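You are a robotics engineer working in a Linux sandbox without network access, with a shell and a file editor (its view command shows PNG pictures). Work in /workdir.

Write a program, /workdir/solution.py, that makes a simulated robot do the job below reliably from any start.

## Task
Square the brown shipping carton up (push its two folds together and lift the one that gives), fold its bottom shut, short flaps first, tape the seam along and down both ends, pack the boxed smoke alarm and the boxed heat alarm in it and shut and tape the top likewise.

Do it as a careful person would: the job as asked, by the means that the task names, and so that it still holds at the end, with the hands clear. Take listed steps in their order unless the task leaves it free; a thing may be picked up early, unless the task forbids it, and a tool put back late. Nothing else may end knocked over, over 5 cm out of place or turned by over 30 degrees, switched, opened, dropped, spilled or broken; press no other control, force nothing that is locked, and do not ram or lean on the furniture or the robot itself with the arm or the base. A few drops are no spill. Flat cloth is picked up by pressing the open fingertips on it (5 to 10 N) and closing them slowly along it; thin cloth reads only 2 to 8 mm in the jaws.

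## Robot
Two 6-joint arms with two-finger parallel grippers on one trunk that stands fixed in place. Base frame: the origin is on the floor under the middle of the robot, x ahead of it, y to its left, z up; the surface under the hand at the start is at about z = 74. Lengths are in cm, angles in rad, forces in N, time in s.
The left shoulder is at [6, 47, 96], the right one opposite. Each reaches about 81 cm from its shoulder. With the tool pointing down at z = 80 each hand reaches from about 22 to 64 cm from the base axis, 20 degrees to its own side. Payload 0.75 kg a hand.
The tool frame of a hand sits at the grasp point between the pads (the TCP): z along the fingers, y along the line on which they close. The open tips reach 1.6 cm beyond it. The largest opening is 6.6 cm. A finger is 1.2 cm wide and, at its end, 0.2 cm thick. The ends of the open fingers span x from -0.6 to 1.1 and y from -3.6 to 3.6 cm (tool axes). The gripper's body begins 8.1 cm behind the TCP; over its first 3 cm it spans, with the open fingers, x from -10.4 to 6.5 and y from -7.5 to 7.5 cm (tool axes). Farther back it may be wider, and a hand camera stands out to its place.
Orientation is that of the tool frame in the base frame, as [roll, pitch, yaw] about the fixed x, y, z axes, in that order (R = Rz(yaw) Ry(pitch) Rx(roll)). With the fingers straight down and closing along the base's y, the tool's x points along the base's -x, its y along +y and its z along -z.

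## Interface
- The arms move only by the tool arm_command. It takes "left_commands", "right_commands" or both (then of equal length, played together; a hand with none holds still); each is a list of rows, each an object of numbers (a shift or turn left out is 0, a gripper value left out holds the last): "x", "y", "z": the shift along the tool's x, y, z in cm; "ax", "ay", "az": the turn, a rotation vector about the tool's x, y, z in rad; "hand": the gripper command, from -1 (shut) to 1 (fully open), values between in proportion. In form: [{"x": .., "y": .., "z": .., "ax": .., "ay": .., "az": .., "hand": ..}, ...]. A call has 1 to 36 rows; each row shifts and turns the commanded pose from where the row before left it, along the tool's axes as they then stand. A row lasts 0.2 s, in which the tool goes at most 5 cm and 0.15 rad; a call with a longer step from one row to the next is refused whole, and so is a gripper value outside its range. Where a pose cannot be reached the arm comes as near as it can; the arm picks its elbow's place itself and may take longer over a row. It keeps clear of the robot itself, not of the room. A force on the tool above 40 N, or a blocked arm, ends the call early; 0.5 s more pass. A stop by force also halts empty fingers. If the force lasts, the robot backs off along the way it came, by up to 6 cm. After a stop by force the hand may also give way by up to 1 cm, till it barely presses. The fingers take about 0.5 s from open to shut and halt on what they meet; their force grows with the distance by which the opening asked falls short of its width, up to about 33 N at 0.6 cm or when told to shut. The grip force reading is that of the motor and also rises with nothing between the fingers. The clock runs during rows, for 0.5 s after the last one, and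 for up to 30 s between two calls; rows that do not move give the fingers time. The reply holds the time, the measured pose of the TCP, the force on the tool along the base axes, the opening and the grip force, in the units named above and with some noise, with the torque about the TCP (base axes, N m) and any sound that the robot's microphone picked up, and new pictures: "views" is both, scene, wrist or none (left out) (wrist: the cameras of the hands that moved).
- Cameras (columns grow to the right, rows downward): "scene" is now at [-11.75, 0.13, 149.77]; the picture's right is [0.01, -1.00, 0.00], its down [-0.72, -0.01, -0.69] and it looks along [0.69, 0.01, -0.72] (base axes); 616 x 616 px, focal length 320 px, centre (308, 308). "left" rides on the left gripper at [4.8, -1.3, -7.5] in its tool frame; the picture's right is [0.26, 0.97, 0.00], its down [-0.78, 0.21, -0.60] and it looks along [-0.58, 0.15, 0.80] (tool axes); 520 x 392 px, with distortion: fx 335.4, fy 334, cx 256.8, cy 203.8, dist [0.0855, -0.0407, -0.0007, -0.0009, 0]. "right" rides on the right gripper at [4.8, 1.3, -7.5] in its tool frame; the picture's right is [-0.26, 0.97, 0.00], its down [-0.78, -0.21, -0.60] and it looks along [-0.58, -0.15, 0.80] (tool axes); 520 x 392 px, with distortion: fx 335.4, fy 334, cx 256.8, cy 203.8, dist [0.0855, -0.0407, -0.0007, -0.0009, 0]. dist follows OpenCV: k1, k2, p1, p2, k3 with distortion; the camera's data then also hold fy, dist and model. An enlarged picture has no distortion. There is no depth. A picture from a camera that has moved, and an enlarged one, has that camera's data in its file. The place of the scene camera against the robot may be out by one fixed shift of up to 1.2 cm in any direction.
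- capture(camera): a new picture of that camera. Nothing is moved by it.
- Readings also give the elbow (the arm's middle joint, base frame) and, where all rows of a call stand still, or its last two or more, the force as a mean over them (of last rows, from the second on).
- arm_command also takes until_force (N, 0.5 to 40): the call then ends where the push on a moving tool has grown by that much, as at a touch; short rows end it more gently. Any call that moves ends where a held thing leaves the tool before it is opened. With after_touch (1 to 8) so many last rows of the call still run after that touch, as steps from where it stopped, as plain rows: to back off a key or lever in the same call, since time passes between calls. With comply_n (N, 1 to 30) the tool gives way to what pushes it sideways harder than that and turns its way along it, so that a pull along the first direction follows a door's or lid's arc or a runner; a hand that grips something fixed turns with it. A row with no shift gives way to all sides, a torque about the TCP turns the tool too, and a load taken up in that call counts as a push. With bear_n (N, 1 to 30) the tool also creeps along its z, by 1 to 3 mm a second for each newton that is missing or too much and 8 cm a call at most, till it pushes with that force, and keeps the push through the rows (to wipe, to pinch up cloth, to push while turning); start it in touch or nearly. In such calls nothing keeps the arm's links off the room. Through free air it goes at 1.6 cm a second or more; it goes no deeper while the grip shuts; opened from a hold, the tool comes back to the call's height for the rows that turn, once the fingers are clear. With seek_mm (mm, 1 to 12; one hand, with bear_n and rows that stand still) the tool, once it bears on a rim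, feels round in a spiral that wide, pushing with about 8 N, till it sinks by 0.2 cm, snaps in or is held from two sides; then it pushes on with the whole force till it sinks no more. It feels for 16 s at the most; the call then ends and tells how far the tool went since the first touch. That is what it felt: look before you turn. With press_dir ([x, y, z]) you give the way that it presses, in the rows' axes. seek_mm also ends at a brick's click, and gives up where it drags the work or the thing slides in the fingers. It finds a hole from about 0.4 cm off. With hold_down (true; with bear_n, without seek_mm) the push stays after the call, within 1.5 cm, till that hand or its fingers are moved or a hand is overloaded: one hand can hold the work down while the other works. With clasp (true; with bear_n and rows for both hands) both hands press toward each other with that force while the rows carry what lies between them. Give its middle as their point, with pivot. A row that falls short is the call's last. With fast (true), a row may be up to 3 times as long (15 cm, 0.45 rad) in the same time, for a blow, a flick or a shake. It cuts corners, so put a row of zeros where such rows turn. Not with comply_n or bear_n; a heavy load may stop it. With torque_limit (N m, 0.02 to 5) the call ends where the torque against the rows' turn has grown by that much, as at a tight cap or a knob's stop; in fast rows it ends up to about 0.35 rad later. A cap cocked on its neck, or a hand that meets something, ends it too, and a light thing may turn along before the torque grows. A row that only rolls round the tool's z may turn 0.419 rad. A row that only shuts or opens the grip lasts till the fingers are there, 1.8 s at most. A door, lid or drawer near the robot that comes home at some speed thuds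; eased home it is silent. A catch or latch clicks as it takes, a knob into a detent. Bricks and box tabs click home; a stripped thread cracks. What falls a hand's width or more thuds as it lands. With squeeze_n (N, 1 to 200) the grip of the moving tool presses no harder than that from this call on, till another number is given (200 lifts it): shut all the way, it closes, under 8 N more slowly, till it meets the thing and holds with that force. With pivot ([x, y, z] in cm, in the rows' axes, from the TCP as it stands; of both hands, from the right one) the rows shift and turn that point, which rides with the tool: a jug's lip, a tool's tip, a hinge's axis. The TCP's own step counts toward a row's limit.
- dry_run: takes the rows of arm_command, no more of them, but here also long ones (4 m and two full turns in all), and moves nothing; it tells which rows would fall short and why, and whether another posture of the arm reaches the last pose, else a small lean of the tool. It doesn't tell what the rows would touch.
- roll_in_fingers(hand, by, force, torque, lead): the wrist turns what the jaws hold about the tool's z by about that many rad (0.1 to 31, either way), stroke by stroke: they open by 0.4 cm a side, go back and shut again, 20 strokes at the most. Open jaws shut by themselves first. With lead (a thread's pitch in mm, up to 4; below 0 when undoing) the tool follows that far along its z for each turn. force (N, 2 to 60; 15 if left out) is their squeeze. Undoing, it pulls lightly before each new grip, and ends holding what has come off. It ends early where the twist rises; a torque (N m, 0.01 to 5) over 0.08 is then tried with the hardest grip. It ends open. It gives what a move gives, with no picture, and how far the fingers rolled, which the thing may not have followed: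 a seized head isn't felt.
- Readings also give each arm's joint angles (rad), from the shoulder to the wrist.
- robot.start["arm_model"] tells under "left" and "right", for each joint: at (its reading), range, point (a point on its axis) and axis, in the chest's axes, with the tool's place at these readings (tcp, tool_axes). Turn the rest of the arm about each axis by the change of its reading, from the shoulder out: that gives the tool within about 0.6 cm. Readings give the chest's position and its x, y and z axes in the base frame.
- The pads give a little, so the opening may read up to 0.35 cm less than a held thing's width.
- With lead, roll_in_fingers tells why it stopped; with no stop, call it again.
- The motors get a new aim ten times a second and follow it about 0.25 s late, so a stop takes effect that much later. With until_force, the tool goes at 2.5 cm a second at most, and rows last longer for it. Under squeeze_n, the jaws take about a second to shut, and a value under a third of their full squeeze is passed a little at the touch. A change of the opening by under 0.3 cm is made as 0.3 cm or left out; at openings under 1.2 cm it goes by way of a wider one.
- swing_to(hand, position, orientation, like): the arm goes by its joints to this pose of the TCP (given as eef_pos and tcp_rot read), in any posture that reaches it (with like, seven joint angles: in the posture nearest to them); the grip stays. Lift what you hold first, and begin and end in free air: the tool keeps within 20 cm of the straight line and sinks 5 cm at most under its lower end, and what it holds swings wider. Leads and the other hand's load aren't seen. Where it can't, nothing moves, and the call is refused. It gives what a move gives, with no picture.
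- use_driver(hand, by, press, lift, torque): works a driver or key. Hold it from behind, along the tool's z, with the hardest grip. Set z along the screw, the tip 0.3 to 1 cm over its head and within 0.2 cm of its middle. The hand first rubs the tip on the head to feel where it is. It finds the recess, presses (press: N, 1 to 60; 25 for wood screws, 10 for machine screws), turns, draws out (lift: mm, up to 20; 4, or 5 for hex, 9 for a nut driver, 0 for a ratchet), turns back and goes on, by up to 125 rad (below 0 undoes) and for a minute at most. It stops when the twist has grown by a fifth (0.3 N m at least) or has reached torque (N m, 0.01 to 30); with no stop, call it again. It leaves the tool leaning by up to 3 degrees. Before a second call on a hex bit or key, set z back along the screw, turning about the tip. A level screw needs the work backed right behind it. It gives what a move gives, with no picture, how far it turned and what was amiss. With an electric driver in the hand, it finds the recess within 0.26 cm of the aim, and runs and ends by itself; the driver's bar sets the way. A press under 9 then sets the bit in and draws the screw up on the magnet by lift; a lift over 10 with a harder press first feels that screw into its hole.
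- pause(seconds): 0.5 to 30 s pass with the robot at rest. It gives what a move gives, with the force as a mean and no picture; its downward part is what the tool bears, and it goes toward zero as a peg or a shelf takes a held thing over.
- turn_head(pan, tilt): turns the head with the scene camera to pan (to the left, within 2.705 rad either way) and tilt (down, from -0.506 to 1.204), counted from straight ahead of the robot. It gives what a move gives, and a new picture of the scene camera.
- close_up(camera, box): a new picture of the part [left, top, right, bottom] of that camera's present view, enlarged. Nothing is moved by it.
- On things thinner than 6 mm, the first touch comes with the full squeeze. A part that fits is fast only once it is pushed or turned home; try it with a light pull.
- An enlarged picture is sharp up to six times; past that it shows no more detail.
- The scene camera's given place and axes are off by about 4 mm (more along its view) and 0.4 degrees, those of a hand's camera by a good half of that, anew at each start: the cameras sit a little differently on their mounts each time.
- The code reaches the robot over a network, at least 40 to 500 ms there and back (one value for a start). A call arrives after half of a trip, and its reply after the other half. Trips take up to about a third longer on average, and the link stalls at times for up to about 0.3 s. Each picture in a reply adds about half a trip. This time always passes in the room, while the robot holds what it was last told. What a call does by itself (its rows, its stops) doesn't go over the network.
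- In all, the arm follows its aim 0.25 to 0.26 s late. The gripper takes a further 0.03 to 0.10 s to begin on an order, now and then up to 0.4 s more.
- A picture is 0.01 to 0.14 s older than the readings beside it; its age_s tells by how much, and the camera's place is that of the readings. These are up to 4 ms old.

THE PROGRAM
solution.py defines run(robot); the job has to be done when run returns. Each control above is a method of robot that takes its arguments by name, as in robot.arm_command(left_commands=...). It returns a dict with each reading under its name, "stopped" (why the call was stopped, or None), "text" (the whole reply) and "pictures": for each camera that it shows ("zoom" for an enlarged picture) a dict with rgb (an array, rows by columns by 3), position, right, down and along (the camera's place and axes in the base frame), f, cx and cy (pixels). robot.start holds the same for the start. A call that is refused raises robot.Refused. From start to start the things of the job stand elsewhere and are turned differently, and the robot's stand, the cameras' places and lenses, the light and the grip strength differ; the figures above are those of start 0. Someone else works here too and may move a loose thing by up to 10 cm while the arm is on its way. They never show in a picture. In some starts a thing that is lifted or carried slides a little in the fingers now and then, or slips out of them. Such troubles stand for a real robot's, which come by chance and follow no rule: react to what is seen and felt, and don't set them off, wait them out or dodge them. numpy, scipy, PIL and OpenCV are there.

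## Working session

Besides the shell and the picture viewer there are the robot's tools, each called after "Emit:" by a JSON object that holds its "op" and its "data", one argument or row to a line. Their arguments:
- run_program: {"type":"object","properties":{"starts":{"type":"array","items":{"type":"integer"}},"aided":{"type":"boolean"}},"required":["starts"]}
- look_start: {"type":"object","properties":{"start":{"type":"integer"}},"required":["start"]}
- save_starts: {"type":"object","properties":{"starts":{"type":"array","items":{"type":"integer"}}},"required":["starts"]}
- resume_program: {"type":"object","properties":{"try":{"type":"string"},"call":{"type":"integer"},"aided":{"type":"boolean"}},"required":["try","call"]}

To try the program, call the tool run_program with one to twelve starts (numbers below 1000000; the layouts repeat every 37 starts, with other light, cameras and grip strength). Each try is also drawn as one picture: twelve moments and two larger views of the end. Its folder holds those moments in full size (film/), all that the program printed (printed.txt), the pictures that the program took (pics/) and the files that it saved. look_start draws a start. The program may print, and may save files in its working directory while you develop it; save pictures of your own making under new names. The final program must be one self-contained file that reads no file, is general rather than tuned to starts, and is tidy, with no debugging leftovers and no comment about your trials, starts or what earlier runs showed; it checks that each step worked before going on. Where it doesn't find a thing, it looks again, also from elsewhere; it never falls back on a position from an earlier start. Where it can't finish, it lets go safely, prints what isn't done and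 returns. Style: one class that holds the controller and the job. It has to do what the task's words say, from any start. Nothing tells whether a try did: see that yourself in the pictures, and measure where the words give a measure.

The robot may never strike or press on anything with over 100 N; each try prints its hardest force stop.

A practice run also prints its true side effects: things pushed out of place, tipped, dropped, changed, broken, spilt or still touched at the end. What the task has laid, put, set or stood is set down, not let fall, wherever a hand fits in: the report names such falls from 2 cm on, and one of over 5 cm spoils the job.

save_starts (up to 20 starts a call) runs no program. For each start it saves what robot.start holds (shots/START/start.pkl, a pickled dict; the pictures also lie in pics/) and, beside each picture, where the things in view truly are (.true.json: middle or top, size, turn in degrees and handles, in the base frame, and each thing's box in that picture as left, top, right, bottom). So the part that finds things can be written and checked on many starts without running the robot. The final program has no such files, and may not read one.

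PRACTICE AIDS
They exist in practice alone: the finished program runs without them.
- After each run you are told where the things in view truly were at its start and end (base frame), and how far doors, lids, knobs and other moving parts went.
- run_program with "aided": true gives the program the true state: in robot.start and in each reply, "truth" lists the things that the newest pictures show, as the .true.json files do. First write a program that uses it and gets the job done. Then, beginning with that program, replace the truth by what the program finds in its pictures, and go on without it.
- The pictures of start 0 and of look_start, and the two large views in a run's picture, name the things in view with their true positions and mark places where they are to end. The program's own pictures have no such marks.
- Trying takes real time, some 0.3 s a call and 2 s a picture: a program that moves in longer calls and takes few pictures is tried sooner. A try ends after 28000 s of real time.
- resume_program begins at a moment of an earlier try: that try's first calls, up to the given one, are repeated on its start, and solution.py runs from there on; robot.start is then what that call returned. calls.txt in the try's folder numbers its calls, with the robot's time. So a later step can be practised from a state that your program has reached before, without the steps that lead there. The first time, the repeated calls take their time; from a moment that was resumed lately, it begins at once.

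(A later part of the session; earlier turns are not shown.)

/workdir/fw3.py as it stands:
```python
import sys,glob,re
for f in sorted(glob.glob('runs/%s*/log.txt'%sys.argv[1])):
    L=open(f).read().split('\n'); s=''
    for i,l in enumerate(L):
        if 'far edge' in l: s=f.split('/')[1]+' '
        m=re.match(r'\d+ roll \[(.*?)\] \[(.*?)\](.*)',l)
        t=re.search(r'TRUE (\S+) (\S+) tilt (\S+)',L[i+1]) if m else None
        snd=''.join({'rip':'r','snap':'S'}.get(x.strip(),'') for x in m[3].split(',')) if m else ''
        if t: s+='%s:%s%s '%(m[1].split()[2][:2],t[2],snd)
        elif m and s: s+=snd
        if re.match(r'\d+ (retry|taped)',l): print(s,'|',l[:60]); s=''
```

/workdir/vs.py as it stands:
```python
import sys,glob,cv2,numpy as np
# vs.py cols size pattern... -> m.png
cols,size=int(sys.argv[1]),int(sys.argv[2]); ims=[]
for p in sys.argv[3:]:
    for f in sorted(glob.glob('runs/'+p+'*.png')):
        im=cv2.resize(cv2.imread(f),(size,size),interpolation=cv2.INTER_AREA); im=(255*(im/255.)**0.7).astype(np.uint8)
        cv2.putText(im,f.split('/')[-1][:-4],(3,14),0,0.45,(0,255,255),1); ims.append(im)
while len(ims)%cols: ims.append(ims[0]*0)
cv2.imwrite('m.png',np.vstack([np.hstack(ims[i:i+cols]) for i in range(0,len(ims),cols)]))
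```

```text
truly, at the end (base frame, cm): brown shipping carton middle [42.5, -8.1, 80.5], turned -41.0 degrees; brown shipping carton back top flap middle [34.1, -18.0, 86.8], turned to 90.2 degrees (shut 90.0, open 0.0); brown shipping carton right top flap middle [42.9, -19.8, 86.4], turned to 90.0 degrees (shut 90.0, open 0.0); brown shipping carton back wall middle [31.3, -21.3, 80.5], turned to 90.2 degrees (shut 90.0, open 0.0); brown shipping carton front top flap middle [39.7, -11.4, 86.8], turned to 90.3 degrees (shut 90.0, open 0.0); brown shipping carton right wall middle [46.1, -22.7, 80.5], turned to 89.8 degrees (shut 90.0, open 0.0); brown shipping carton left top flap middle [30.9, -9.6, 86.4], turned to 90.0 degrees (shut 90.0, open 0.0)
truly, parts that move: brown shipping carton front bottom flap turns from 90 (shut) to 0 (open) degrees: 0 at the start, -2.7 to 90.3 on the way, 90 at the end; brown shipping carton left bottom flap turns from 90 (shut) to 0 (open) degrees: 0 at the start, 0 to 102.4 on the way, 89.7 at the end; brown shipping carton back bottom flap turns from 90 (shut) to 0 (open) degrees: 0 at the start, -6.6 to 90.3 on the way, 90 at the end; brown shipping carton left wall turns from 90 (shut) to 0 (open) degrees: 2 at the start, 2 to 135 on the way, 89.8 at the end; brown shipping carton back wall turns from 90 (shut) to 0 (open) degrees: 178 at the start, 45 to 178 on the way, 90.2 at the end; brown shipping carton left top flap turns from 90 (shut) to 0 (open) degrees: 0 at the start, -0.3 to 98 on the way, 90 at the end; brown shipping carton front top flap turns from 90 (shut) to 0 (open) degrees: 0 at the start, -10.9 to 90.3 on the way, 90.3 at the end; brown shipping carton back top flap turns from 90 (shut) to 0 (open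) degrees: 0 at the start, -7.4 to 90.3 on the way, 90.2 at the end
490 end  | (36.9 -14.7 80.5|49) wall - B - - - 90 T 90 90 90 90

start 110: the program ran to its end; ended at 857 s after 488 calls; force stops 0; side effects: none; picture: runs/147_start110/film.png
truly, at the start (base frame, cm): brown shipping carton middle [41.4, -2.9, 74.2], turned -81.0 degrees; boxed smoke alarm middle [34.7, 19.5, 79.2], turned 150.0 degrees; brown shipping carton inside top [35.7, -3.8, 82.8], turned -81.0 degrees; boxed heat alarm middle [57.3, 16.9, 79.2], turned 160.0 degrees; brown shipping carton left bottom flap middle [30.7, -1.1, 74.9], turned to 0.0 degrees (shut 90.0, open 0.0); brown shipping carton front bottom flap middle [30.9, -4.6, 74.2], turned to 0.0 degrees (shut 90.0, open 0.0); brown shipping carton back bottom flap middle [33.5, -21.4, 75.2], turned to 0.0 degrees (shut 90.0, open 0.0); brown shipping carton left wall middle [40.8, 0.5, 74.9], turned to 2.0 degrees (shut 90.0, open 0.0); brown shipping carton back wall middle [44.0, -19.7, 75.2], turned to 178.0 degrees (shut 90.0, open 0.0); brown shipping carton left top flap middle [50.9, 2.1, 74.9], turned to 0.0 degrees (shut 90.0, open 0.0); brown shipping carton front top flap middle [51.9, -1.3, 74.2], turned to 0.0 degrees (shut 90.0, open 0.0); brown shipping carton back top flap middle [54.5, -18.1, 75.2], turned to 0.0 degrees (shut 90.0, open 0.0)
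truly, at the end (base frame, cm): brown shipping carton middle [43.5, -8.2, 80.5], turned -43.0 degrees; boxed smoke alarm middle [41.7, -18.0, 79.9], turned 140.0 degrees; boxed heat alarm middle [33.1, -10.0, 79.9], turned 140.0 degrees; brown shipping carton back top flap middle [34.6, -17.7, 86.8], turned to 90.1 degrees (shut 90.0, open 0.0); brown shipping carton right top flap middle [43.3, -19.9, 86.4], turned to 90.0 degrees (shut 90.0, open 0.0); brown shipping carton back wall middle [31.6, -20.9, 80.5], turned to 90.1 degrees (shut 90.0, open 0.0); brown shipping carton right wall middle [46.4, -22.9, 80.5], turned to 89.9 degrees (shut 90.0, open 0.0); brown shipping carton front top flap middle [40.5, -11.3, 86.8], turned to 90.3 degrees (shut 90.0, open 0.0); brown shipping carton left top flap middle [31.8, -9.2, 86.4], turned to 90.0 degrees (shut 90.0, open 0.0); red tape gun middle [48.6, -53.8, 76.9], turned 6.0 degrees
truly, parts that move: brown shipping carton left bottom flap turns from 90 (shut) to 0 (open) degrees: 0 at the start, 0 to 100.8 on the way, 89.7 at the end; brown shipping carton front bottom flap turns from 90 (shut) to 0 (open) degrees: 0 at the start, -3.5 to 90.3 on the way, 90 at the end; brown shipping carton back bottom flap turns from 90 (shut) to 0 (open) degrees: 0 at the start, -2.8 to 90.3 on the way, 90 at the end; brown shipping carton left wall turns from 90 (shut) to 0 (open) degrees: 2 at the start, 2 to 135 on the way, 89.9 at the end; brown shipping carton back wall turns from 90 (shut) to 0 (open) degrees: 178 at the start, 45 to 178 on the way, 90.1 at the end; brown shipping carton left top flap turns from 90 (shut) to 0 (open) degrees: 0 at the start, 0 to 97.7 on the way, 90 at the end; brown shipping carton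 front top flap turns from 90 (shut) to 0 (open) degrees: 0 at the start, -6.1 to 90.3 on the way, 90.3 at the end; brown shipping carton back top flap turns from 90 (shut) to 0 (open) degrees: 0 at the start, -5.6 to 90.3 on the way, 90.1 at the end
488 end  | (37.5 -14.5 80.5|47) wall - B - - - 90 T 90 90 90 90

start 83: the program ran to its end; ended at 904 s after 489 calls; force stops 0; side effects: none; picture: runs/147_start83/film.png
truly, at the start (base frame, cm): brown shipping carton middle [46.1, -9.7, 74.2], turned -98.0 degrees; boxed smoke alarm middle [32.3, 16.8, 79.2], turned -132.0 degrees; brown shipping carton inside top [40.4, -8.9, 82.8], turned -98.0 degrees; boxed heat alarm middle [53.5, 13.1, 79.2], turned -31.0 degrees; brown shipping carton left bottom flap middle [36.4, -4.8, 74.9], turned to 0.0 degrees (shut 90.0, open 0.0); brown shipping carton front bottom flap middle [35.5, -8.2, 74.2], turned to 0.0 degrees (shut 90.0, open 0.0); brown shipping carton back bottom flap middle [33.2, -25.0, 75.2], turned to 0.0 degrees (shut 90.0, open 0.0); brown shipping carton left wall middle [46.6, -6.2, 74.9], turned to 2.0 degrees (shut 90.0, open 0.0); brown shipping carton back wall middle [43.7, -26.5, 75.2], turned to 178.0 degrees (shut 90.0, open 0.0); brown shipping carton left top flap middle [56.7, -7.7, 74.9], turned to 0.0 degrees (shut 90.0, open 0.0); brown shipping carton front top flap middle [56.6, -11.2, 74.2], turned to 0.0 degrees (shut 90.0, open 0.0); brown shipping carton back top flap middle [54.2, -28.0, 75.2], turned to 0.0 degrees (shut 90.0, open 0.0)
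truly, at the end (base frame, cm): brown shipping carton middle [42.4, -7.8, 80.5], turned -42.0 degrees; brown shipping carton back top flap middle [33.7, -17.6, 86.9], turned to 88.4 degrees (shut 90.0, open 0.0); brown shipping carton right top flap middle [42.4, -19.6, 86.4], turned to 89.8 degrees (shut 90.0, open 0.0); brown shipping carton back wall middle [30.8, -20.8, 80.5], turned to 90.4 degrees (shut 90.0, open 0.0); brown shipping carton right wall middle [45.6, -22.5, 80.5], turned to 89.6 degrees (shut 90.0, open 0.0); brown shipping carton front top flap middle [39.5, -11.0, 86.8], turned to 90.1 degrees (shut 90.0, open 0.0); brown shipping carton left top flap middle [30.8, -9.0, 86.4], turned to 89.8 degrees (shut 90.0, open 0.0); red tape gun middle [48.4, -48.5, 76.9], turned 4.0 degrees
truly, parts that move: brown shipping carton left bottom flap turns from 90 (shut) to 0 (open) degrees: 0 at the start, 0 to 103 on the way, 89.7 at the end; brown shipping carton front bottom flap turns from 90 (shut) to 0 (open) degrees: 0 at the start, -1.6 to 90.3 on the way, 90 at the end; brown shipping carton back bottom flap turns from 90 (shut) to 0 (open) degrees: 0 at the start, -4.8 to 90.3 on the way, 90 at the end; brown shipping carton left wall turns from 90 (shut) to 0 (open) degrees: 2 at the start, 2 to 135 on the way, 89.6 at the end; brown shipping carton back wall turns from 90 (shut) to 0 (open) degrees: 178 at the start, 45 to 178 on the way, 90.4 at the end; brown shipping carton left top flap turns from 90 (shut) to 0 (open) degrees: 0 at the start, 0 to 97.9 on the way, 89.8 at the end; brown shipping carton front top flap turns from 90 (shut) to 0 (open) degrees: 0 at the start, -7.4 to 90.3 on the way, 90.1 at the end; brown shipping carton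 back top flap turns from 90 (shut) to 0 (open) degrees: 0 at the start, -5 to 90.3 on the way, 88.4 at the end
489 end  | (36.6 -14.3 80.5|48) wall - B - - - 90 T 90 90 90 88

start 98: the program ran to its end; ended at 1226 s after 672 calls; force stops 0; side effects: shipper back top is still touched; shipper front top is still touched; picture: runs/147_start98/film.png
truly, at the start (base frame, cm): brown shipping carton middle [38.5, -12.2, 74.2], turned -91.0 degrees; boxed smoke alarm middle [37.6, 9.0, 79.2], turned -17.0 degrees; brown shipping carton inside top [32.8, -12.1, 82.8], turned -91.0 degrees; boxed heat alarm middle [60.8, 3.9, 79.2], turned 156.0 degrees; brown shipping carton left bottom flap middle [28.3, -8.6, 74.9], turned to 0.0 degrees (shut 90.0, open 0.0); brown shipping carton front bottom flap middle [27.9, -12.1, 74.2], turned to 0.0 degrees (shut 90.0, open 0.0); brown shipping carton left wall middle [38.5, -8.7, 74.9], turned to 2.0 degrees (shut 90.0, open 0.0); brown shipping carton back bottom flap middle [27.7, -29.1, 75.2], turned to 0.0 degrees (shut 90.0, open 0.0); brown shipping carton back wall middle [38.3, -29.2, 75.2], turned to 178.0 degrees (shut 90.0, open 0.0); brown shipping carton left top flap middle [48.8, -8.8, 74.9], turned to 0.0 degrees (shut 90.0, open 0.0); brown shipping carton front top flap middle [49.1, -12.3, 74.2], turned to 0.0 degrees (shut 90.0, open 0.0); brown shipping carton back top flap middle [48.9, -29.3, 75.2], turned to 0.0 degrees (shut 90.0, open 0.0)
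truly, at the end (base frame, cm): brown shipping carton middle [43.1, -7.6, 80.5], turned -42.0 degrees; boxed smoke alarm middle [41.0, -17.4, 79.9], turned -42.0 degrees; boxed heat alarm middle [33.0, -10.0, 79.9], turned 136.0 degrees; brown shipping carton left top flap middle [31.5, -8.9, 86.4], turned to 89.7 degrees (shut 90.0, open 0.0); red tape gun middle [47.4, -59.3, 76.9], turned 4.0 degrees; brown shipping carton back top flap middle [34.5, -17.4, 86.8], turned to 89.4 degrees (shut 90.0, open 0.0); brown shipping carton left wall middle [28.3, -6.0, 80.5], turned to 89.7 degrees (shut 90.0, open 0.0); brown shipping carton front top flap middle [40.3, -10.8, 87.0], turned to 87.4 degrees (shut 90.0, open 0.0); brown shipping carton back wall middle [31.6, -20.6, 80.5], turned to 90.3 degrees (shut 90.0, open 0.0); brown shipping carton right top flap middle [43.2, -19.4, 86.4], turned to 89.7 degrees (shut 90.0, open 0.0); orange dust cap middle [43.5, -80.5, 75.0], turned -90.0 degrees; alarm cover middle [56.0, -80.5, 76.4], turned -65.0 degrees; small circuit board middle [32.5, -82.9, 76.1], turned -90.0 degrees; pink board rest middle [32.5, -83.0, 74.7], turned -90.0 degrees; alarm chassis middle [52.0, -96.0, 75.8], turned -90.0 degrees; carton leaflet middle [77.8, -34.3, 87.3], turned -87.0 degrees
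truly, parts that move: brown shipping carton left bottom flap turns from 90 (shut) to 0 (open) degrees: 0 at the start, 0 to 102.5 on the way, 89.7 at the end; brown shipping carton front bottom flap turns from 90 (shut) to 0 (open) degrees: 0 at the start, -3.9 to 90.3 on the way, 90 at the end; brown shipping carton left wall turns from 90 (shut) to 0 (open) degrees: 2 at the start, 2 to 135 on the way, 89.7 at the end; brown shipping carton back bottom flap turns from 90 (shut) to 0 (open) degrees: 0 at the start, -5.2 to 90.3 on the way, 90 at the end; brown shipping carton back wall turns from 90 (shut) to 0 (open) degrees: 178 at the start, 45 to 178 on the way, 90.3 at the end; brown shipping carton left top flap turns from 90 (shut) to 0 (open) degrees: 0 at the start, 0 to 97.9 on the way, 89.7 at the end; brown shipping carton front top flap turns from 90 (shut) to 0 (open) degrees: 0 at the start, -8 to 90.1 on the way, 87.4 at the end; brown shipping carton back top flap turns from 90 (shut) to 0 (open) degrees: 0 at the start, -9.2 to 90.3 on the way, 89.4 at the end
466 retry tape the tape did not stick to the first end wall  | (38.1 -14.7 80.5|48) wall 90 B 90 - 90 90 T 90 90 89 90 gun x -1.0 tilt 85
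519 retry tape the tape did not stick to the first end wall  | (37.5 -14.1 80.5|48) wall 90 B 90 - 90 90 T 90 90 89 90 gun x -0.9 tilt 86
572 retry tape the tape did not stick to the first end wall  | (37.1 -13.5 80.5|47) wall 90 B 90 - 90 90 T 90 90 89 90 gun x -0.8 tilt 86
634 retry tape the tape did not stick to the first end wall  | (37.8 -14.6 80.5|49) wall 90 B 90 - 90 90 T 90 90 89 90 gun x -0.9 tilt 85
FAILED Trouble('a thing slipped out of the fingers') ['<lambda>:1725', 'persist:757', 'tape:1671', 'take_gun:1521', 'move:586', 'play:552', 'after_stop:566']
672 failed  | (37.4 -14.1 80.5|48) wall 90 B 90 - 90 90 T 90 90 87 90

start 56: the program ran to its end; ended at 933 s after 488 calls; force stops 0; side effects: none; picture: runs/147_start56/film.png
truly, at the start (base frame, cm): boxed smoke alarm middle [38.0, 12.6, 79.2], turned 178.0 degrees; brown shipping carton inside top [33.9, -9.4, 82.8], turned -92.0 degrees; boxed heat alarm middle [60.6, 11.9, 79.2], turned 23.0 degrees; brown shipping carton front bottom flap middle [29.0, -9.2, 74.2], turned to 0.0 degrees (shut 90.0, open 0.0); brown shipping carton left bottom flap middle [29.5, -5.7, 74.9], turned to 0.0 degrees (shut 90.0, open 0.0); brown shipping carton back bottom flap middle [28.3, -26.2, 75.2], turned to 0.0 degrees (shut 90.0, open 0.0); brown shipping carton left wall middle [39.8, -6.1, 74.9], turned to 2.0 degrees (shut 90.0, open 0.0); brown shipping carton back wall middle [38.9, -26.6, 75.2], turned to 178.0 degrees (shut 90.0, open 0.0); brown shipping carton front top flap middle [50.2, -10.0, 74.2], turned to 0.0 degrees (shut 90.0, open 0.0); brown shipping carton left top flap middle [50.0, -6.5, 74.9], turned to 0.0 degrees (shut 90.0, open 0.0); brown shipping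 carton back top flap middle [49.6, -27.0, 75.2], turned to 0.0 degrees (shut 90.0, open 0.0); carton leaflet middle [69.6, -18.1, 87.3], turned -82.0 degrees
truly, at the end (base frame, cm): brown shipping carton middle [44.1, -7.6, 80.5], turned -39.0 degrees; brown shipping carton back top flap middle [35.9, -17.7, 86.8], turned to 90.0 degrees (shut 90.0, open 0.0); brown shipping carton right top flap middle [44.7, -19.3, 86.4], turned to 89.8 degrees (shut 90.0, open 0.0); brown shipping carton back wall middle [33.1, -21.1, 80.5], turned to 90.2 degrees (shut 90.0, open 0.0); brown shipping carton left top flap middle [32.5, -9.4, 86.4], turned to 89.8 degrees (shut 90.0, open 0.0); brown shipping carton front top flap middle [41.4, -11.0, 86.8], turned to 90.1 degrees (shut 90.0, open 0.0); brown shipping carton right wall middle [48.0, -22.1, 80.5], turned to 89.8 degrees (shut 90.0, open 0.0); red tape gun middle [43.3, -54.1, 76.9], turned 3.0 degrees
truly, parts that move: brown shipping carton front bottom flap turns from 90 (shut) to 0 (open) degrees: 0 at the start, -6.1 to 90.3 on the way, 90 at the end; brown shipping carton left bottom flap turns from 90 (shut) to 0 (open) degrees: 0 at the start, 0 to 102.4 on the way, 89.7 at the end; brown shipping carton back bottom flap turns from 90 (shut) to 0 (open) degrees: 0 at the start, -4 to 90.2 on the way, 90 at the end; brown shipping carton left wall turns from 90 (shut) to 0 (open) degrees: 2 at the start, 2 to 135 on the way, 89.8 at the end; brown shipping carton back wall turns from 90 (shut) to 0 (open) degrees: 178 at the start, 45 to 178 on the way, 90.2 at the end; brown shipping carton front top flap turns from 90 (shut) to 0 (open) degrees: 0 at the start, -9.4 to 90.1 on the way, 90.1 at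 the end; brown shipping carton left top flap turns from 90 (shut) to 0 (open) degrees: 0 at the start, 0 to 97.9 on the way, 89.8 at the end; brown shipping carton back top flap turns from 90 (shut) to 0 (open) degrees: 0 at the start, -8.1 to 90.2 on the way, 90 at the end
488 end  | (38.6 -14.4 80.5|51) wall - B - - - 90 T 90 90 90 90

start 81: the program ran to its end; ended at 961 s after 470 calls; force stops 0; side effects: none; picture: runs/147_start81/film.png
truly, at the start (base frame, cm): brown shipping carton middle [46.4, -9.3, 74.2], turned -88.0 degrees; boxed smoke alarm middle [32.0, 12.8, 79.2], turned -106.0 degrees; brown shipping carton inside top [40.7, -9.5, 82.8], turned -88.0 degrees; boxed heat alarm middle [59.5, 14.0, 79.2], turned -62.0 degrees; brown shipping carton left bottom flap middle [36.0, -6.2, 74.9], turned to 0.0 degrees (shut 90.0, open 0.0); brown shipping carton front bottom flap middle [35.8, -9.7, 74.2], turned to 0.0 degrees (shut 90.0, open 0.0); brown shipping carton back bottom flap middle [36.5, -26.7, 75.2], turned to 0.0 degrees (shut 90.0, open 0.0); brown shipping carton left wall middle [46.3, -5.8, 74.9], turned to 2.0 degrees (shut 90.0, open 0.0); brown shipping carton back wall middle [47.1, -26.3, 75.2], turned to 178.0 degrees (shut 90.0, open 0.0); brown shipping carton left top flap middle [56.5, -5.4, 74.9], turned to 0.0 degrees (shut 90.0, open 0.0)
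truly, at the end (base frame, cm): brown shipping carton middle [43.6, -8.3, 80.5], turned -43.0 degrees; boxed smoke alarm middle [41.5, -17.9, 79.9], turned 137.0 degrees; boxed heat alarm middle [33.5, -10.3, 79.9], turned -43.0 degrees; brown shipping carton back top flap middle [34.6, -17.7, 86.8], turned to 90.1 degrees (shut 90.0, open 0.0); brown shipping carton right top flap middle [43.3, -20.0, 86.4], turned to 90.0 degrees (shut 90.0, open 0.0); brown shipping carton back wall middle [31.7, -20.9, 80.5], turned to 90.1 degrees (shut 90.0, open 0.0); brown shipping carton front top flap middle [40.6, -11.4, 86.8], turned to 90.2 degrees (shut 90.0, open 0.0); brown shipping carton right wall middle [46.5, -22.9, 80.5], turned to 89.9 degrees (shut 90.0, open 0.0); brown shipping carton left top flap middle [31.9, -9.1, 86.4], turned to 90.0 degrees (shut 90.0, open 0.0); red tape gun middle [48.7, -48.9, 76.9], turned 4.0 degrees
truly, parts that move: brown shipping carton left bottom flap turns from 90 (shut) to 0 (open) degrees: 0 at the start, 0 to 104.3 on the way, 89.7 at the end; brown shipping carton front bottom flap turns from 90 (shut) to 0 (open) degrees: 0 at the start, -4 to 90.3 on the way, 90 at the end; brown shipping carton back bottom flap turns from 90 (shut) to 0 (open) degrees: 0 at the start, -4.6 to 90.3 on the way, 90 at the end; brown shipping carton left wall turns from 90 (shut) to 0 (open) degrees: 2 at the start, 2 to 135 on the way, 89.9 at the end; brown shipping carton back wall turns from 90 (shut) to 0 (open) degrees: 178 at the start, 45 to 178 on the way, 90.1 at the end; brown shipping carton left top flap turns from 90 (shut) to 0 (open) degrees: 0 at the start, 0 to 97.9 on the way, 90 at the end; brown shipping carton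 back top flap turns from 90 (shut) to 0 (open) degrees: 0 at the start, -6.9 to 90.3 on the way, 90.1 at the end; brown shipping carton front top flap turns from 90 (shut) to 0 (open) degrees: 0 at the start, -7.6 to 90.3 on the way, 90.2 at the end
470 end  | (37.6 -14.6 80.5|47) wall - B - - - 90 T 90 90 90 90

start 97: the program ran to its end; ended at 908 s after 555 calls; force stops 0; side effects: shipper back top is still touched; shipper front top is still touched; picture: runs/147_start97/film.png
truly, at the start (base frame, cm): boxed smoke alarm middle [34.6, 9.2, 79.2], turned 108.0 degrees; brown shipping carton inside top [34.7, -17.2, 82.8], turned -73.0 degrees; boxed heat alarm middle [55.4, 6.4, 79.2], turned -167.0 degrees; brown shipping carton back bottom flap middle [35.0, -34.9, 75.2], turned to 0.0 degrees (shut 90.0, open 0.0); brown shipping carton front bottom flap middle [30.0, -18.7, 74.2], turned to 0.0 degrees (shut 90.0, open 0.0); brown shipping carton left bottom flap middle [29.4, -15.2, 74.9], turned to 0.0 degrees (shut 90.0, open 0.0); brown shipping carton back wall middle [45.2, -31.8, 75.2], turned to 178.0 degrees (shut 90.0, open 0.0); brown shipping carton left wall middle [39.2, -12.2, 74.9], turned to 2.0 degrees (shut 90.0, open 0.0); brown shipping carton back top flap middle [55.3, -28.7, 75.2], turned to 0.0 degrees (shut 90.0, open 0.0); brown shipping carton left top flap middle [48.9, -9.2, 74.9], turned to 0.0 degrees (shut 90.0, open 0.0); brown shipping carton front top flap middle [50.3, -12.4, 74.2], turned to 0.0 degrees (shut 90.0, open 0.0)
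truly, at the end (base frame, cm): brown shipping carton middle [43.0, -8.1, 80.5], turned -42.0 degrees; brown shipping carton left top flap middle [31.4, -9.3, 86.4], turned to 89.7 degrees (shut 90.0, open 0.0); brown shipping carton back top flap middle [34.3, -17.8, 86.9], turned to 88.6 degrees (shut 90.0, open 0.0); brown shipping carton left wall middle [28.1, -6.4, 80.5], turned to 89.7 degrees (shut 90.0, open 0.0); brown shipping carton front top flap middle [40.1, -11.3, 86.8], turned to 89.4 degrees (shut 90.0, open 0.0); brown shipping carton back wall middle [31.4, -21.1, 80.5], turned to 90.3 degrees (shut 90.0, open 0.0); brown shipping carton right top flap middle [43.1, -19.8, 86.4], turned to 89.7 degrees (shut 90.0, open 0.0); brown shipping carton right wall middle [46.3, -22.7, 80.5], turned to 89.7 degrees (shut 90.0, open 0.0); red tape gun middle [49.9, -49.9, 78.9], turned 129.0 degrees; carton leaflet middle [73.7, -15.4, 87.3], turned -91.0 degrees
truly, parts that move: brown shipping carton back bottom flap turns from 90 (shut) to 0 (open) degrees: 0 at the start, -5.6 to 90.3 on the way, 90 at the end; brown shipping carton front bottom flap turns from 90 (shut) to 0 (open) degrees: 0 at the start, -3.9 to 90.3 on the way, 90 at the end; brown shipping carton left bottom flap turns from 90 (shut) to 0 (open) degrees: 0 at the start, 0 to 102.2 on the way, 89.7 at the end; brown shipping carton back wall turns from 90 (shut) to 0 (open) degrees: 178 at the start, 45 to 178 on the way, 90.3 at the end; brown shipping carton left wall turns from 90 (shut) to 0 (open) degrees: 2 at the start, 2 to 135 on the way, 89.7 at the end; brown shipping carton back top flap turns from 90 (shut) to 0 (open) degrees: 0 at the start, -7.8 to 90.3 on the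 way, 88.6 at the end; brown shipping carton left top flap turns from 90 (shut) to 0 (open) degrees: 0 at the start, 0 to 97.9 on the way, 89.7 at the end; brown shipping carton front top flap turns from 90 (shut) to 0 (open) degrees: 0 at the start, -9.7 to 90.3 on the way, 89.4 at the end
439 retry tape a thing slipped out of the fingers  | (37.5 -14.7 80.5|49) wall 90 B 90 - 90 90 T 90 90 90 89
456 fallen tape gun (53.0 -51.2 74.0|132) -0.23 0.14  
471 retry tape the tape gun was not found  | (37.3 -14.6 80.5|48) wall 90 B 90 - 90 90 T 90 - 88 87
484 fallen tape gun (52.8 -51.3 74.0|132) -0.23 0.14  
499 retry tape the tape gun was not found  | (37.4 -14.7 80.5|48) wall 90 B 90 - 90 90 T 90 - 89 88
512 fallen tape gun (52.8 -51.3 74.0|133) -0.23 0.14  
527 retry tape the tape gun was not found  | (37.3 -14.6 80.5|48) wall 90 B 90 - 90 90 T 90 90 89 88
540 fallen tape gun (52.8 -51.3 74.0|133) -0.23 0.14  
FAILED Trouble('the tape gun was not found') ['<lambda>:1725', 'persist:757', 'tape:1669', 'ready_gun:1503', 'find_gun:897', 'find:861']
555 failed  | (37.2 -14.6 80.5|48) wall 90 B 90 - 90 90 T 90 90 89 88

start 105: the program ran to its end; ended at 1333 s after 625 calls; force stops 0; side effects: none; picture: runs/147_start105/film.png
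truly, at the start (base frame, cm): brown shipping carton middle [39.0, -5.5, 74.2], turned -90.0 degrees; boxed smoke alarm middle [32.1, 23.0, 79.2], turned -50.0 degrees; brown shipping carton inside top [33.3, -5.5, 82.8], turned -90.0 degrees; boxed heat alarm middle [49.2, 20.3, 79.2], turned 155.0 degrees; brown shipping carton back wall middle [39.0, -22.5, 75.2], turned to 178.0 degrees (shut 90.0, open 0.0); brown shipping carton back bottom flap middle [28.4, -22.5, 75.2], turned to 0.0 degrees (shut 90.0, open 0.0); brown shipping carton front bottom flap middle [28.4, -5.5, 74.2], turned to 0.0 degrees (shut 90.0, open 0.0); brown shipping carton left wall middle [39.0, -2.0, 74.9], turned to 2.0 degrees (shut 90.0, open 0.0); brown shipping carton left bottom flap middle [28.8, -2.0, 74.9], turned to 0.0 degrees (shut 90.0, open 0.0); brown shipping carton back top flap middle [49.6, -22.5, 75.2], turned to 0.0 degrees (shut 90.0, open 0.0); brown shipping carton front top flap middle [49.6, -5.5, 74.2], turned to 0.0 degrees (shut 90.0, open 0.0); brown shipping carton left top flap middle [49.2, -2.0, 74.9], turned to 0.0 degrees (shut 90.0, open 0.0)
truly, at the end (base frame, cm): brown shipping carton middle [44.3, -8.0, 80.5], turned -42.0 degrees; boxed smoke alarm middle [42.5, -17.8, 79.9], turned -37.0 degrees; boxed heat alarm middle [34.1, -10.0, 79.9], turned 142.0 degrees; brown shipping carton back top flap middle [35.6, -17.8, 86.8], turned to 90.1 degrees (shut 90.0, open 0.0); brown shipping carton right top flap middle [44.3, -19.8, 86.4], turned to 90.0 degrees (shut 90.0, open 0.0); brown shipping carton back wall middle [32.7, -21.0, 80.5], turned to 90.2 degrees (shut 90.0, open 0.0); red tape gun middle [43.1, -48.4, 76.9], turned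 8.0 degrees; brown shipping carton right wall middle [47.6, -22.6, 80.5], turned to 89.8 degrees (shut 90.0, open 0.0); brown shipping carton front top flap middle [41.4, -11.2, 86.8], turned to 90.3 degrees (shut 90.0, open 0.0); brown shipping carton left top flap middle [32.7, -9.2, 86.4], turned to 90.0 degrees (shut 90.0, open 0.0)
truly, parts that move: brown shipping carton back wall turns from 90 (shut) to 0 (open) degrees: 178 at the start, 45 to 178 on the way, 90.2 at the end; brown shipping carton back bottom flap turns from 90 (shut) to 0 (open) degrees: 0 at the start, -1.5 to 90.3 on the way, 90 at the end; brown shipping carton front bottom flap turns from 90 (shut) to 0 (open) degrees: 0 at the start, -3.9 to 90.3 on the way, 90 at the end; brown shipping carton left wall turns from 90 (shut) to 0 (open) degrees: 2 at the start, 2 to 135 on the way, 89.8 at the end; brown shipping carton left bottom flap turns from 90 (shut) to 0 (open) degrees: 0 at the start, 0 to 96.1 on the way, 89.7 at the end; brown shipping carton back top flap turns from 90 (shut) to 0 (open) degrees: 0 at the start, -7.5 to 90.3 on the way, 90.1 at the end; brown shipping carton front top flap turns from 90 (shut) to 0 (open) degrees: 0 at the start, -6 to 90.3 on the way, 90.3 at the end; brown shipping carton left top flap turns from 90 (shut) to 0 (open) degrees: 0 at the start, 0 to 97.8 on the way, 90 at the end
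481 retry tape the tape has a gap  | (38.3 -14.1 80.5|48) wall - B - - - 90 T 90 90 90 90
551 retry tape the tape has a gap  | (38.4 -14.2 80.5|48) wall - B - - - 90 T 90 90 90 90
625 end  | (38.5 -14.5 80.5|48) wall - B - - - 90 T 90 90 90 90

start 113: the program ran to its end; ended at 951 s after 484 calls; force stops 0; side effects: none; picture: runs/147_start113/film.png
truly, at the start (base frame, cm): brown shipping carton middle [41.0, -12.8, 74.2], turned -94.0 degrees; boxed smoke alarm middle [37.1, 12.1, 79.2], turned 104.0 degrees; brown shipping carton inside top [35.3, -12.4, 82.8], turned -94.0 degrees; boxed heat alarm middle [48.4, 7.0, 79.2], turned 112.0 degrees; brown shipping carton left bottom flap middle [31.0, -8.6, 74.9], turned to 0.0 degrees (shut 90.0, open 0.0); brown shipping carton front bottom flap middle [30.4, -12.1, 74.2], turned to 0.0 degrees (shut 90.0, open 0.0); brown shipping carton left wall middle [41.2, -9.3, 74.9], turned to 2.0 degrees (shut 90.0, open 0.0); brown shipping carton back bottom flap middle [29.1, -29.0, 75.2], turned to 0.0 degrees (shut 90.0, open 0.0); brown shipping carton back wall middle [39.7, -29.8, 75.2], turned to 178.0 degrees (shut 90.0, open 0.0); brown shipping carton left top flap middle [51.5, -10.1, 74.9], turned to 0.0 degrees (shut 90.0, open 0.0); brown shipping carton front top flap middle [51.6, -13.6, 74.2], turned to 0.0 degrees (shut 90.0, open 0.0); brown shipping carton back top flap middle [50.3, -30.6, 75.2], turned to 0.0 degrees (shut 90.0, open 0.0)
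truly, at the end (base frame, cm): brown shipping carton middle [42.9, -8.0, 80.5], turned -41.0 degrees; boxed smoke alarm middle [41.6, -18.4, 79.9], turned 133.0 degrees; brown shipping carton inside top [37.2, -14.5, 74.8], turned -41.0 degrees; boxed heat alarm middle [33.3, -11.1, 79.9], turned 135.0 degrees; brown shipping carton back top flap middle [34.4, -17.9, 86.8], turned to 90.2 degrees (shut 90.0, open 0.0); brown shipping carton right top flap middle [43.2, -19.7, 86.4], turned to 90.0 degrees (shut 90.0, open 0.0); brown shipping carton back wall middle [31.6, -21.1, 80.5], turned to 90.2 degrees (shut 90.0, open 0.0); brown shipping carton front top flap middle [40.1, -11.2, 86.8], turned to 90.3 degrees (shut 90.0, open 0.0); brown shipping carton right wall middle [46.4, -22.5, 80.5], turned to 89.8 degrees (shut 90.0, open 0.0); brown shipping carton left top flap middle [31.3, -9.4, 86.4], turned to 90.0 degrees (shut 90.0, open 0.0)
truly, parts that move: brown shipping carton left bottom flap turns from 90 (shut) to 0 (open) degrees: 0 at the start, 0 to 102.7 on the way, 89.7 at the end; brown shipping carton front bottom flap turns from 90 (shut) to 0 (open) degrees: 0 at the start, -3.1 to 90.3 on the way, 90 at the end; brown shipping carton left wall turns from 90 (shut) to 0 (open) degrees: 2 at the start, 2 to 135 on the way, 89.8 at the end; brown shipping carton back bottom flap turns from 90 (shut) to 0 (open) degrees: 0 at the start, -7.3 to 90.3 on the way, 90 at the end; brown shipping carton back wall turns from 90 (shut) to 0 (open) degrees: 178 at the start, 45 to 178 on the way, 90.2 at the end; brown shipping carton left top flap turns from 90 (shut) to 0 (open) degrees: 0 at the start, 0 to 97.9 on the way, 90 at the end; brown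 shipping carton front top flap turns from 90 (shut) to 0 (open) degrees: 0 at the start, -10.5 to 90.3 on the way, 90.3 at the end; brown shipping carton back top flap turns from 90 (shut) to 0 (open) degrees: 0 at the start, -7.5 to 90.3 on the way, 90.2 at the end
484 end  | (37.2 -14.6 80.5|49) wall - B - - - 90 T 90 90 90 90
```

```bash
cd /workdir && python3 fw3.py 147 | cut -c1-170; awk '$1>=425 && $1<=520' runs/147_start98/log.txt | cut -c1-190
```

```text
147_start105 65:-1.42r 65:-2.42r 56:-3.07 48:-2.97 44:-2.85S  | 263 taped 0.63  
147_start105 65:-1.18r 65:-2.41r 56:-3.05 48:-3.08 44:-3.11S  | 480 taped 0.11  
 | 481 retry tape the tape has a gap  | (38.3 -14.1 80.5|48) wa
147_start105 65:-1.51r 65:-2.28r 56:-3.46 48:-3.28 44:-3.24S  | 550 taped 0.14  
 | 551 retry tape the tape has a gap  | (38.4 -14.2 80.5|48) wa
147_start105 65:-0.96r 65:-2.16r 56:-2.87 48:-2.79 44:-2.89S  | 622 taped 0.24  
147_start110 65:-2.45r 65:-3.25 65:-3.85r 56:-4.49 48:-4.34 44:-4.26S  | 260 taped 0.60  
147_start110 65:-3.63r 65:-4.61 65:-5.51 65:-5.91 65:-6.66Sr 56:-6.94 48:-6.82 44:-6.43 40:-6.31 36:-6.04 32:-5.72 28:-5.52 24:-5.21 S | 485 taped 0.53  
147_start111 65:-1.86r 65:-3.00 65:-3.59 65:-4.26r 56:-5.18 48:-5.06S  | 263 taped 0.59  
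147_start111 65:-2.78r 65:-3.56 65:-4.07r 56:-4.91 48:-4.99S  | 487 taped 0.54  
147_start113 65:-2.06r 65:-3.17 65:-3.57 65:-4.27r 56:-4.63 48:-4.61S  | 260 taped 0.60  
147_start113 65:-2.48r 65:-3.36 65:-4.15r 56:-4.49 48:-4.21S  | 481 taped 0.59  
147_start37 65:-1.61r 65:-2.47r 56:-3.66 48:-3.51S  | 245 retry tape a thing slipped out of the fingers  | (37.6 -
 | 252 taped 0.58  
147_start37 65:-2.34r 65:-3.77r 56:-3.05r 48:-2.73S  | 492 taped 0.52  
147_start39 65:-1.87r 65:-2.96 65:-3.66r 56:-3.83 48:-3.71S  | 270 taped 0.60  
147_start39 65:-2.00r 65:-2.98 65:-3.65r 56:-3.92 48:-3.90S  | 487 taped 0.51  
147_start56 65:-2.26r 65:-3.05 65:-3.75r 56:-5.18 48:-5.06 44:-5.02S  | 259 taped 0.50  
147_start56 65:-2.97r 65:-3.76r 56:-4.72 48:-4.61S  | 485 taped 0.45  
147_start81 65:-2.35r 65:-3.45 65:-3.85r 56:-5.46 48:-5.14S  | 252 taped 0.56  
147_start81 65:-2.86r 65:-4.19r 56:-5.14 48:-4.92S  | 467 taped 0.45  
147_start83 65:-3.47r 65:-4.54r 56:-4.76 48:-4.74S  | 272 taped 0.53  
147_start83 65:-2.58r 65:-3.76r 56:-4.59 48:-4.38S  | 486 taped 0.47  
147_start90 65:-2.58r 65:-3.71r 56:-4.82 48:-4.70S  | 257 retry tape a thing slipped out of the fingers  | (37.5 -
 | 263 taped 0.59  
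147_start90 65:-3.18r 65:-4.34r 56:-4.23 48:-3.97S  | 492 taped 0.49  
147_start97 65:-2.26r 65:-3.57 65:-4.25r 56:-4.61 48:-4.51S  | 272 taped 0.50  
 | 439 retry tape a thing slipped out of the fingers  | (37.5 -
 | 471 retry tape the tape gun was not found  | (37.3 -14.6 80.
 | 499 retry tape the tape gun was not found  | (37.4 -14.7 80.
 | 527 retry tape the tape gun was not found  | (37.3 -14.6 80.
147_start98 65:-3.05r 65:-4.25r 56:-4.94 48:-4.88S  | 287 taped 0.55  
 | 466 retry tape the tape did not stick to the first end wall 
 | 519 retry tape the tape did not stick to the first end wall 
 | 572 retry tape the tape did not stick to the first end wall 
 | 634 retry tape the tape did not stick to the first end wall 
425 seen carton (38.1 -5.0 86.4|1) 0.91 72.36  ERR -0.19 0.37 -0.9 | (38.3 -5.3 80.5|2) wall - B - - - - T - 87 49 51
425 folded 72.36  
426 seen carton (38.1 -5.0 86.4|1) 0.92 72.58  ERR -0.19 0.39 -0.9 | (38.3 -5.3 80.5|2) wall - B - - - - T - 87 49 51
429 still (38.1 -5.0 86.4|1) (38.1 -5.0 86.4|2) 419.11 419.21 0.90  
431 slide moved [ 6.34 10.49 -2.17] [ -5.62 -10.88  -2.15]  
435 seen carton (37.7 -14.3 86.4|48) 0.84 54.80  ERR -0.37 0.39 0.4 | (38.1 -14.7 80.5|48) wall - B - 90 - 90 T 87 87 48 51
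438 still (37.7 -14.3 86.4|48) (37.7 -14.2 86.4|48) 344.55 345.43 0.71  
439 held shut [0.05 7.33 0.63]  
441 seen tape gun (47.4 -58.1 74.0|4) 0.93  ERR -0.75 0.37 -0.1
442 seen carton (37.5 -14.0 86.4|48) 0.62 103.85  ERR -0.56 0.63 -0.1 | (38.1 -14.7 80.5|48) wall 90 B 90 - 90 90 T 90 90 88 90
445 q arrival 0.68 [ 0.57 -0.17  0.34]  
447 still (47.4 -58.1 74.0|4) (47.5 -58.1 74.0|4) 98.47 98.75 0.91  
448 q arrival 0.28 [ 0.01 -0.24  0.16]  
454 gun held [-5.66 -1.69  2.44] [ 0.   -8.89  0.  ] 0.43  
456 q arrival 0.69 [-0.04 -0.01 -0.69]  
460 roll [-13.4  -4.7  -5. ] [0.25 0.33 0.21] rip 
461 roll [-13.1  -1.5  -5. ] [-0.07  0.44  0.02]  
462 roll [-12.6   0.   -5. ] [-0.05  0.21  0.01]  
463 roll [-12.6   0.4  -5. ] [-0.03  0.33  0.19]  
464 roll [-12.6   0.8  -5. ] [0.3  1.31 0.86]  
465 roll [-12.6   1.2  -5. ] [0.76 4.3  1.15]  
466 retry tape the tape did not stick to the first end wall  | (38.1 -14.7 80.5|48) wall 90 B 90 - 90 90 T 90 90 89 90 gun x -1.0 tilt 85
474 q arrival 0.58 [-0.53  0.18  0.16] snap 
479 q down [76.06  0.34  2.72  4.3 ]  
480 q down [75.87  0.35  2.98  3.2 ]  
481 q down [75.65  0.33  1.56  4.6 ]  
482 q down [75.47  0.35  2.11  6.3 ]  
483 q down [75.37  0.45  4.78  4.8 ]  
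484 q down [75.34  0.62  8.36  9.  ]  
488 seen carton (37.1 -13.6 86.4|48) 0.84 52.44  ERR -0.46 0.54 -0.0 | (37.5 -14.1 80.5|48) wall - B - 90 - 90 T 87 87 51 52
491 still (37.1 -13.6 86.4|48) (37.1 -13.5 86.4|48) 352.13 352.57 0.72  
492 held shut [0.11 7.35 0.63]  
494 seen tape gun (47.8 -58.3 74.0|4) 0.93  ERR -0.77 0.31 0.2
495 seen carton (37.0 -13.4 86.4|47) 0.63 88.42  ERR -0.53 0.66 -0.5 | (37.5 -14.1 80.5|48) wall 90 B 90 - 90 90 T 90 90 88 90
498 q arrival 0.57 [ 0.36 -0.3   0.33]  
501 still (47.8 -58.3 74.0|4) (47.9 -58.2 74.0|4) 98.66 99.08 0.91  
502 q arrival 0.35 [-0.09 -0.31  0.15]  
508 gun held [-5.23 -1.69  2.49] [ 0.   -7.37 -0.  ] 0.42  
510 q arrival 0.59 [-0.21 -0.08 -0.55]  
513 roll [-13.4  -4.7  -5. ] [ 0.18  0.23 -0.01] rip 
514 roll [-13.2  -1.5  -5. ] [-0.06  0.54 -0.19]  
515 roll [-12.6   0.   -5. ] [-0.04  0.2  -0.12]  
516 roll [-12.6   0.4  -5. ] [-0.14  0.25 -0.14]  
517 roll [-12.6   0.8  -5. ] [0.28 1.22 0.73]  
518 roll [-12.6   1.2  -5. ] [0.55 2.46 0.94]  
519 retry tape the tape did not stick to the first end wall  | (37.5 -14.1 80.5|48) wall 90 B 90 - 90 90 T 90 90 89 90 gun x -0.9 tilt 86
```

```bash
cd /workdir && ls runs/147_start97/g4[3-6]*png runs/147_start105/g4[6-9]*png runs/147_start105/g5[45]*png runs/147_start98/g4[3-9]*png| tr '\n' ' '; awk '$1>=425 && $1<=460' runs/147_start97/log.txt | cut -c1-190
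```

```text
runs/147_start105/g479_carton.png runs/147_start105/g481_retry.png runs/147_start105/g482_carton.png runs/147_start105/g485_still.png runs/147_start105/g488_tape_gun.png runs/147_start105/g489_carton.png runs/147_start105/g494_still.png runs/147_start105/g549_carton.png runs/147_start105/g551_retry.png runs/147_start105/g552_carton.png runs/147_start105/g555_still.png runs/147_start105/g558_tape_gun.png runs/147_start105/g559_carton.png runs/147_start97/g432_still.png runs/147_start97/g439_retry.png runs/147_start97/g448_carton.png runs/147_start97/g451_still.png runs/147_start97/g460_tape_gun.png runs/147_start97/g462_tape_gun.png runs/147_start97/g466_tape_gun.png runs/147_start98/g435_carton.png runs/147_start98/g438_still.png runs/147_start98/g441_tape_gun.png runs/147_start98/g442_carton.png runs/147_start98/g447_still.png runs/147_start98/g454_gun_held.png runs/147_start98/g466_retry.png runs/147_start98/g488_carton.png runs/147_start98/g491_still.png runs/147_start98/g494_tape_gun.png runs/147_start98/g495_carton.png 426 seen tape gun (43.4 -63.3 74.0|3) 0.92  ERR 0.09 0.51 0.2
427 seen carton (37.4 -14.1 86.4|48) 0.59 88.67  ERR -0.05 0.61 -0.3 | (37.5 -14.7 80.5|49) wall 90 B 90 - 90 90 T 90 90 90 90
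429 q arrival 0.39 [ 0.02 -0.   -0.39]  
432 still (43.4 -63.3 74.0|3) (43.4 -63.3 74.0|3) 108.51 108.83 0.91  
433 q arrival 0.13 [ 0.1  -0.05  0.05]  
439 retry tape a thing slipped out of the fingers  | (37.5 -14.7 80.5|49) wall 90 B 90 - 90 90 T 90 90 90 89
448 seen carton (37.7 -14.5 86.4|49) 0.85 58.24  ERR 0.38 0.19 0.4 | (37.4 -14.7 80.5|49) wall - B - - - 90 T 88 88 52 52
451 still (37.7 -14.5 86.4|49) (37.8 -14.5 86.4|49) 338.65 339.87 0.70  
452 held shut [-0.41  7.28  1.05]  
456 fallen tape gun (53.0 -51.2 74.0|132) -0.23 0.14  
460 seen tape gun (52.6 -51.3 74.0|111) 0.14  ERR 2.73 -1.38 -18.1
```

```bash
cd /workdir && python3 vs.py 3 520 147_start105/g479 147_start105/g549 147_start105/g62 147_start97/g439 147_start97/g460 147_start98/g466 147_start98/g495 147_start110/g484 147_start110/g488 147_start105/g262; ls runs/147_start105/g6[12]*png runs/147_start110/g4[89]*png
```

```text
runs/147_start105/g621_carton.png
runs/147_start105/g624_tape_gun.png
runs/147_start105/g625_end.png
runs/147_start110/g484_carton.png
runs/147_start110/g487_tape_gun.png
runs/147_start110/g488_end.png
```

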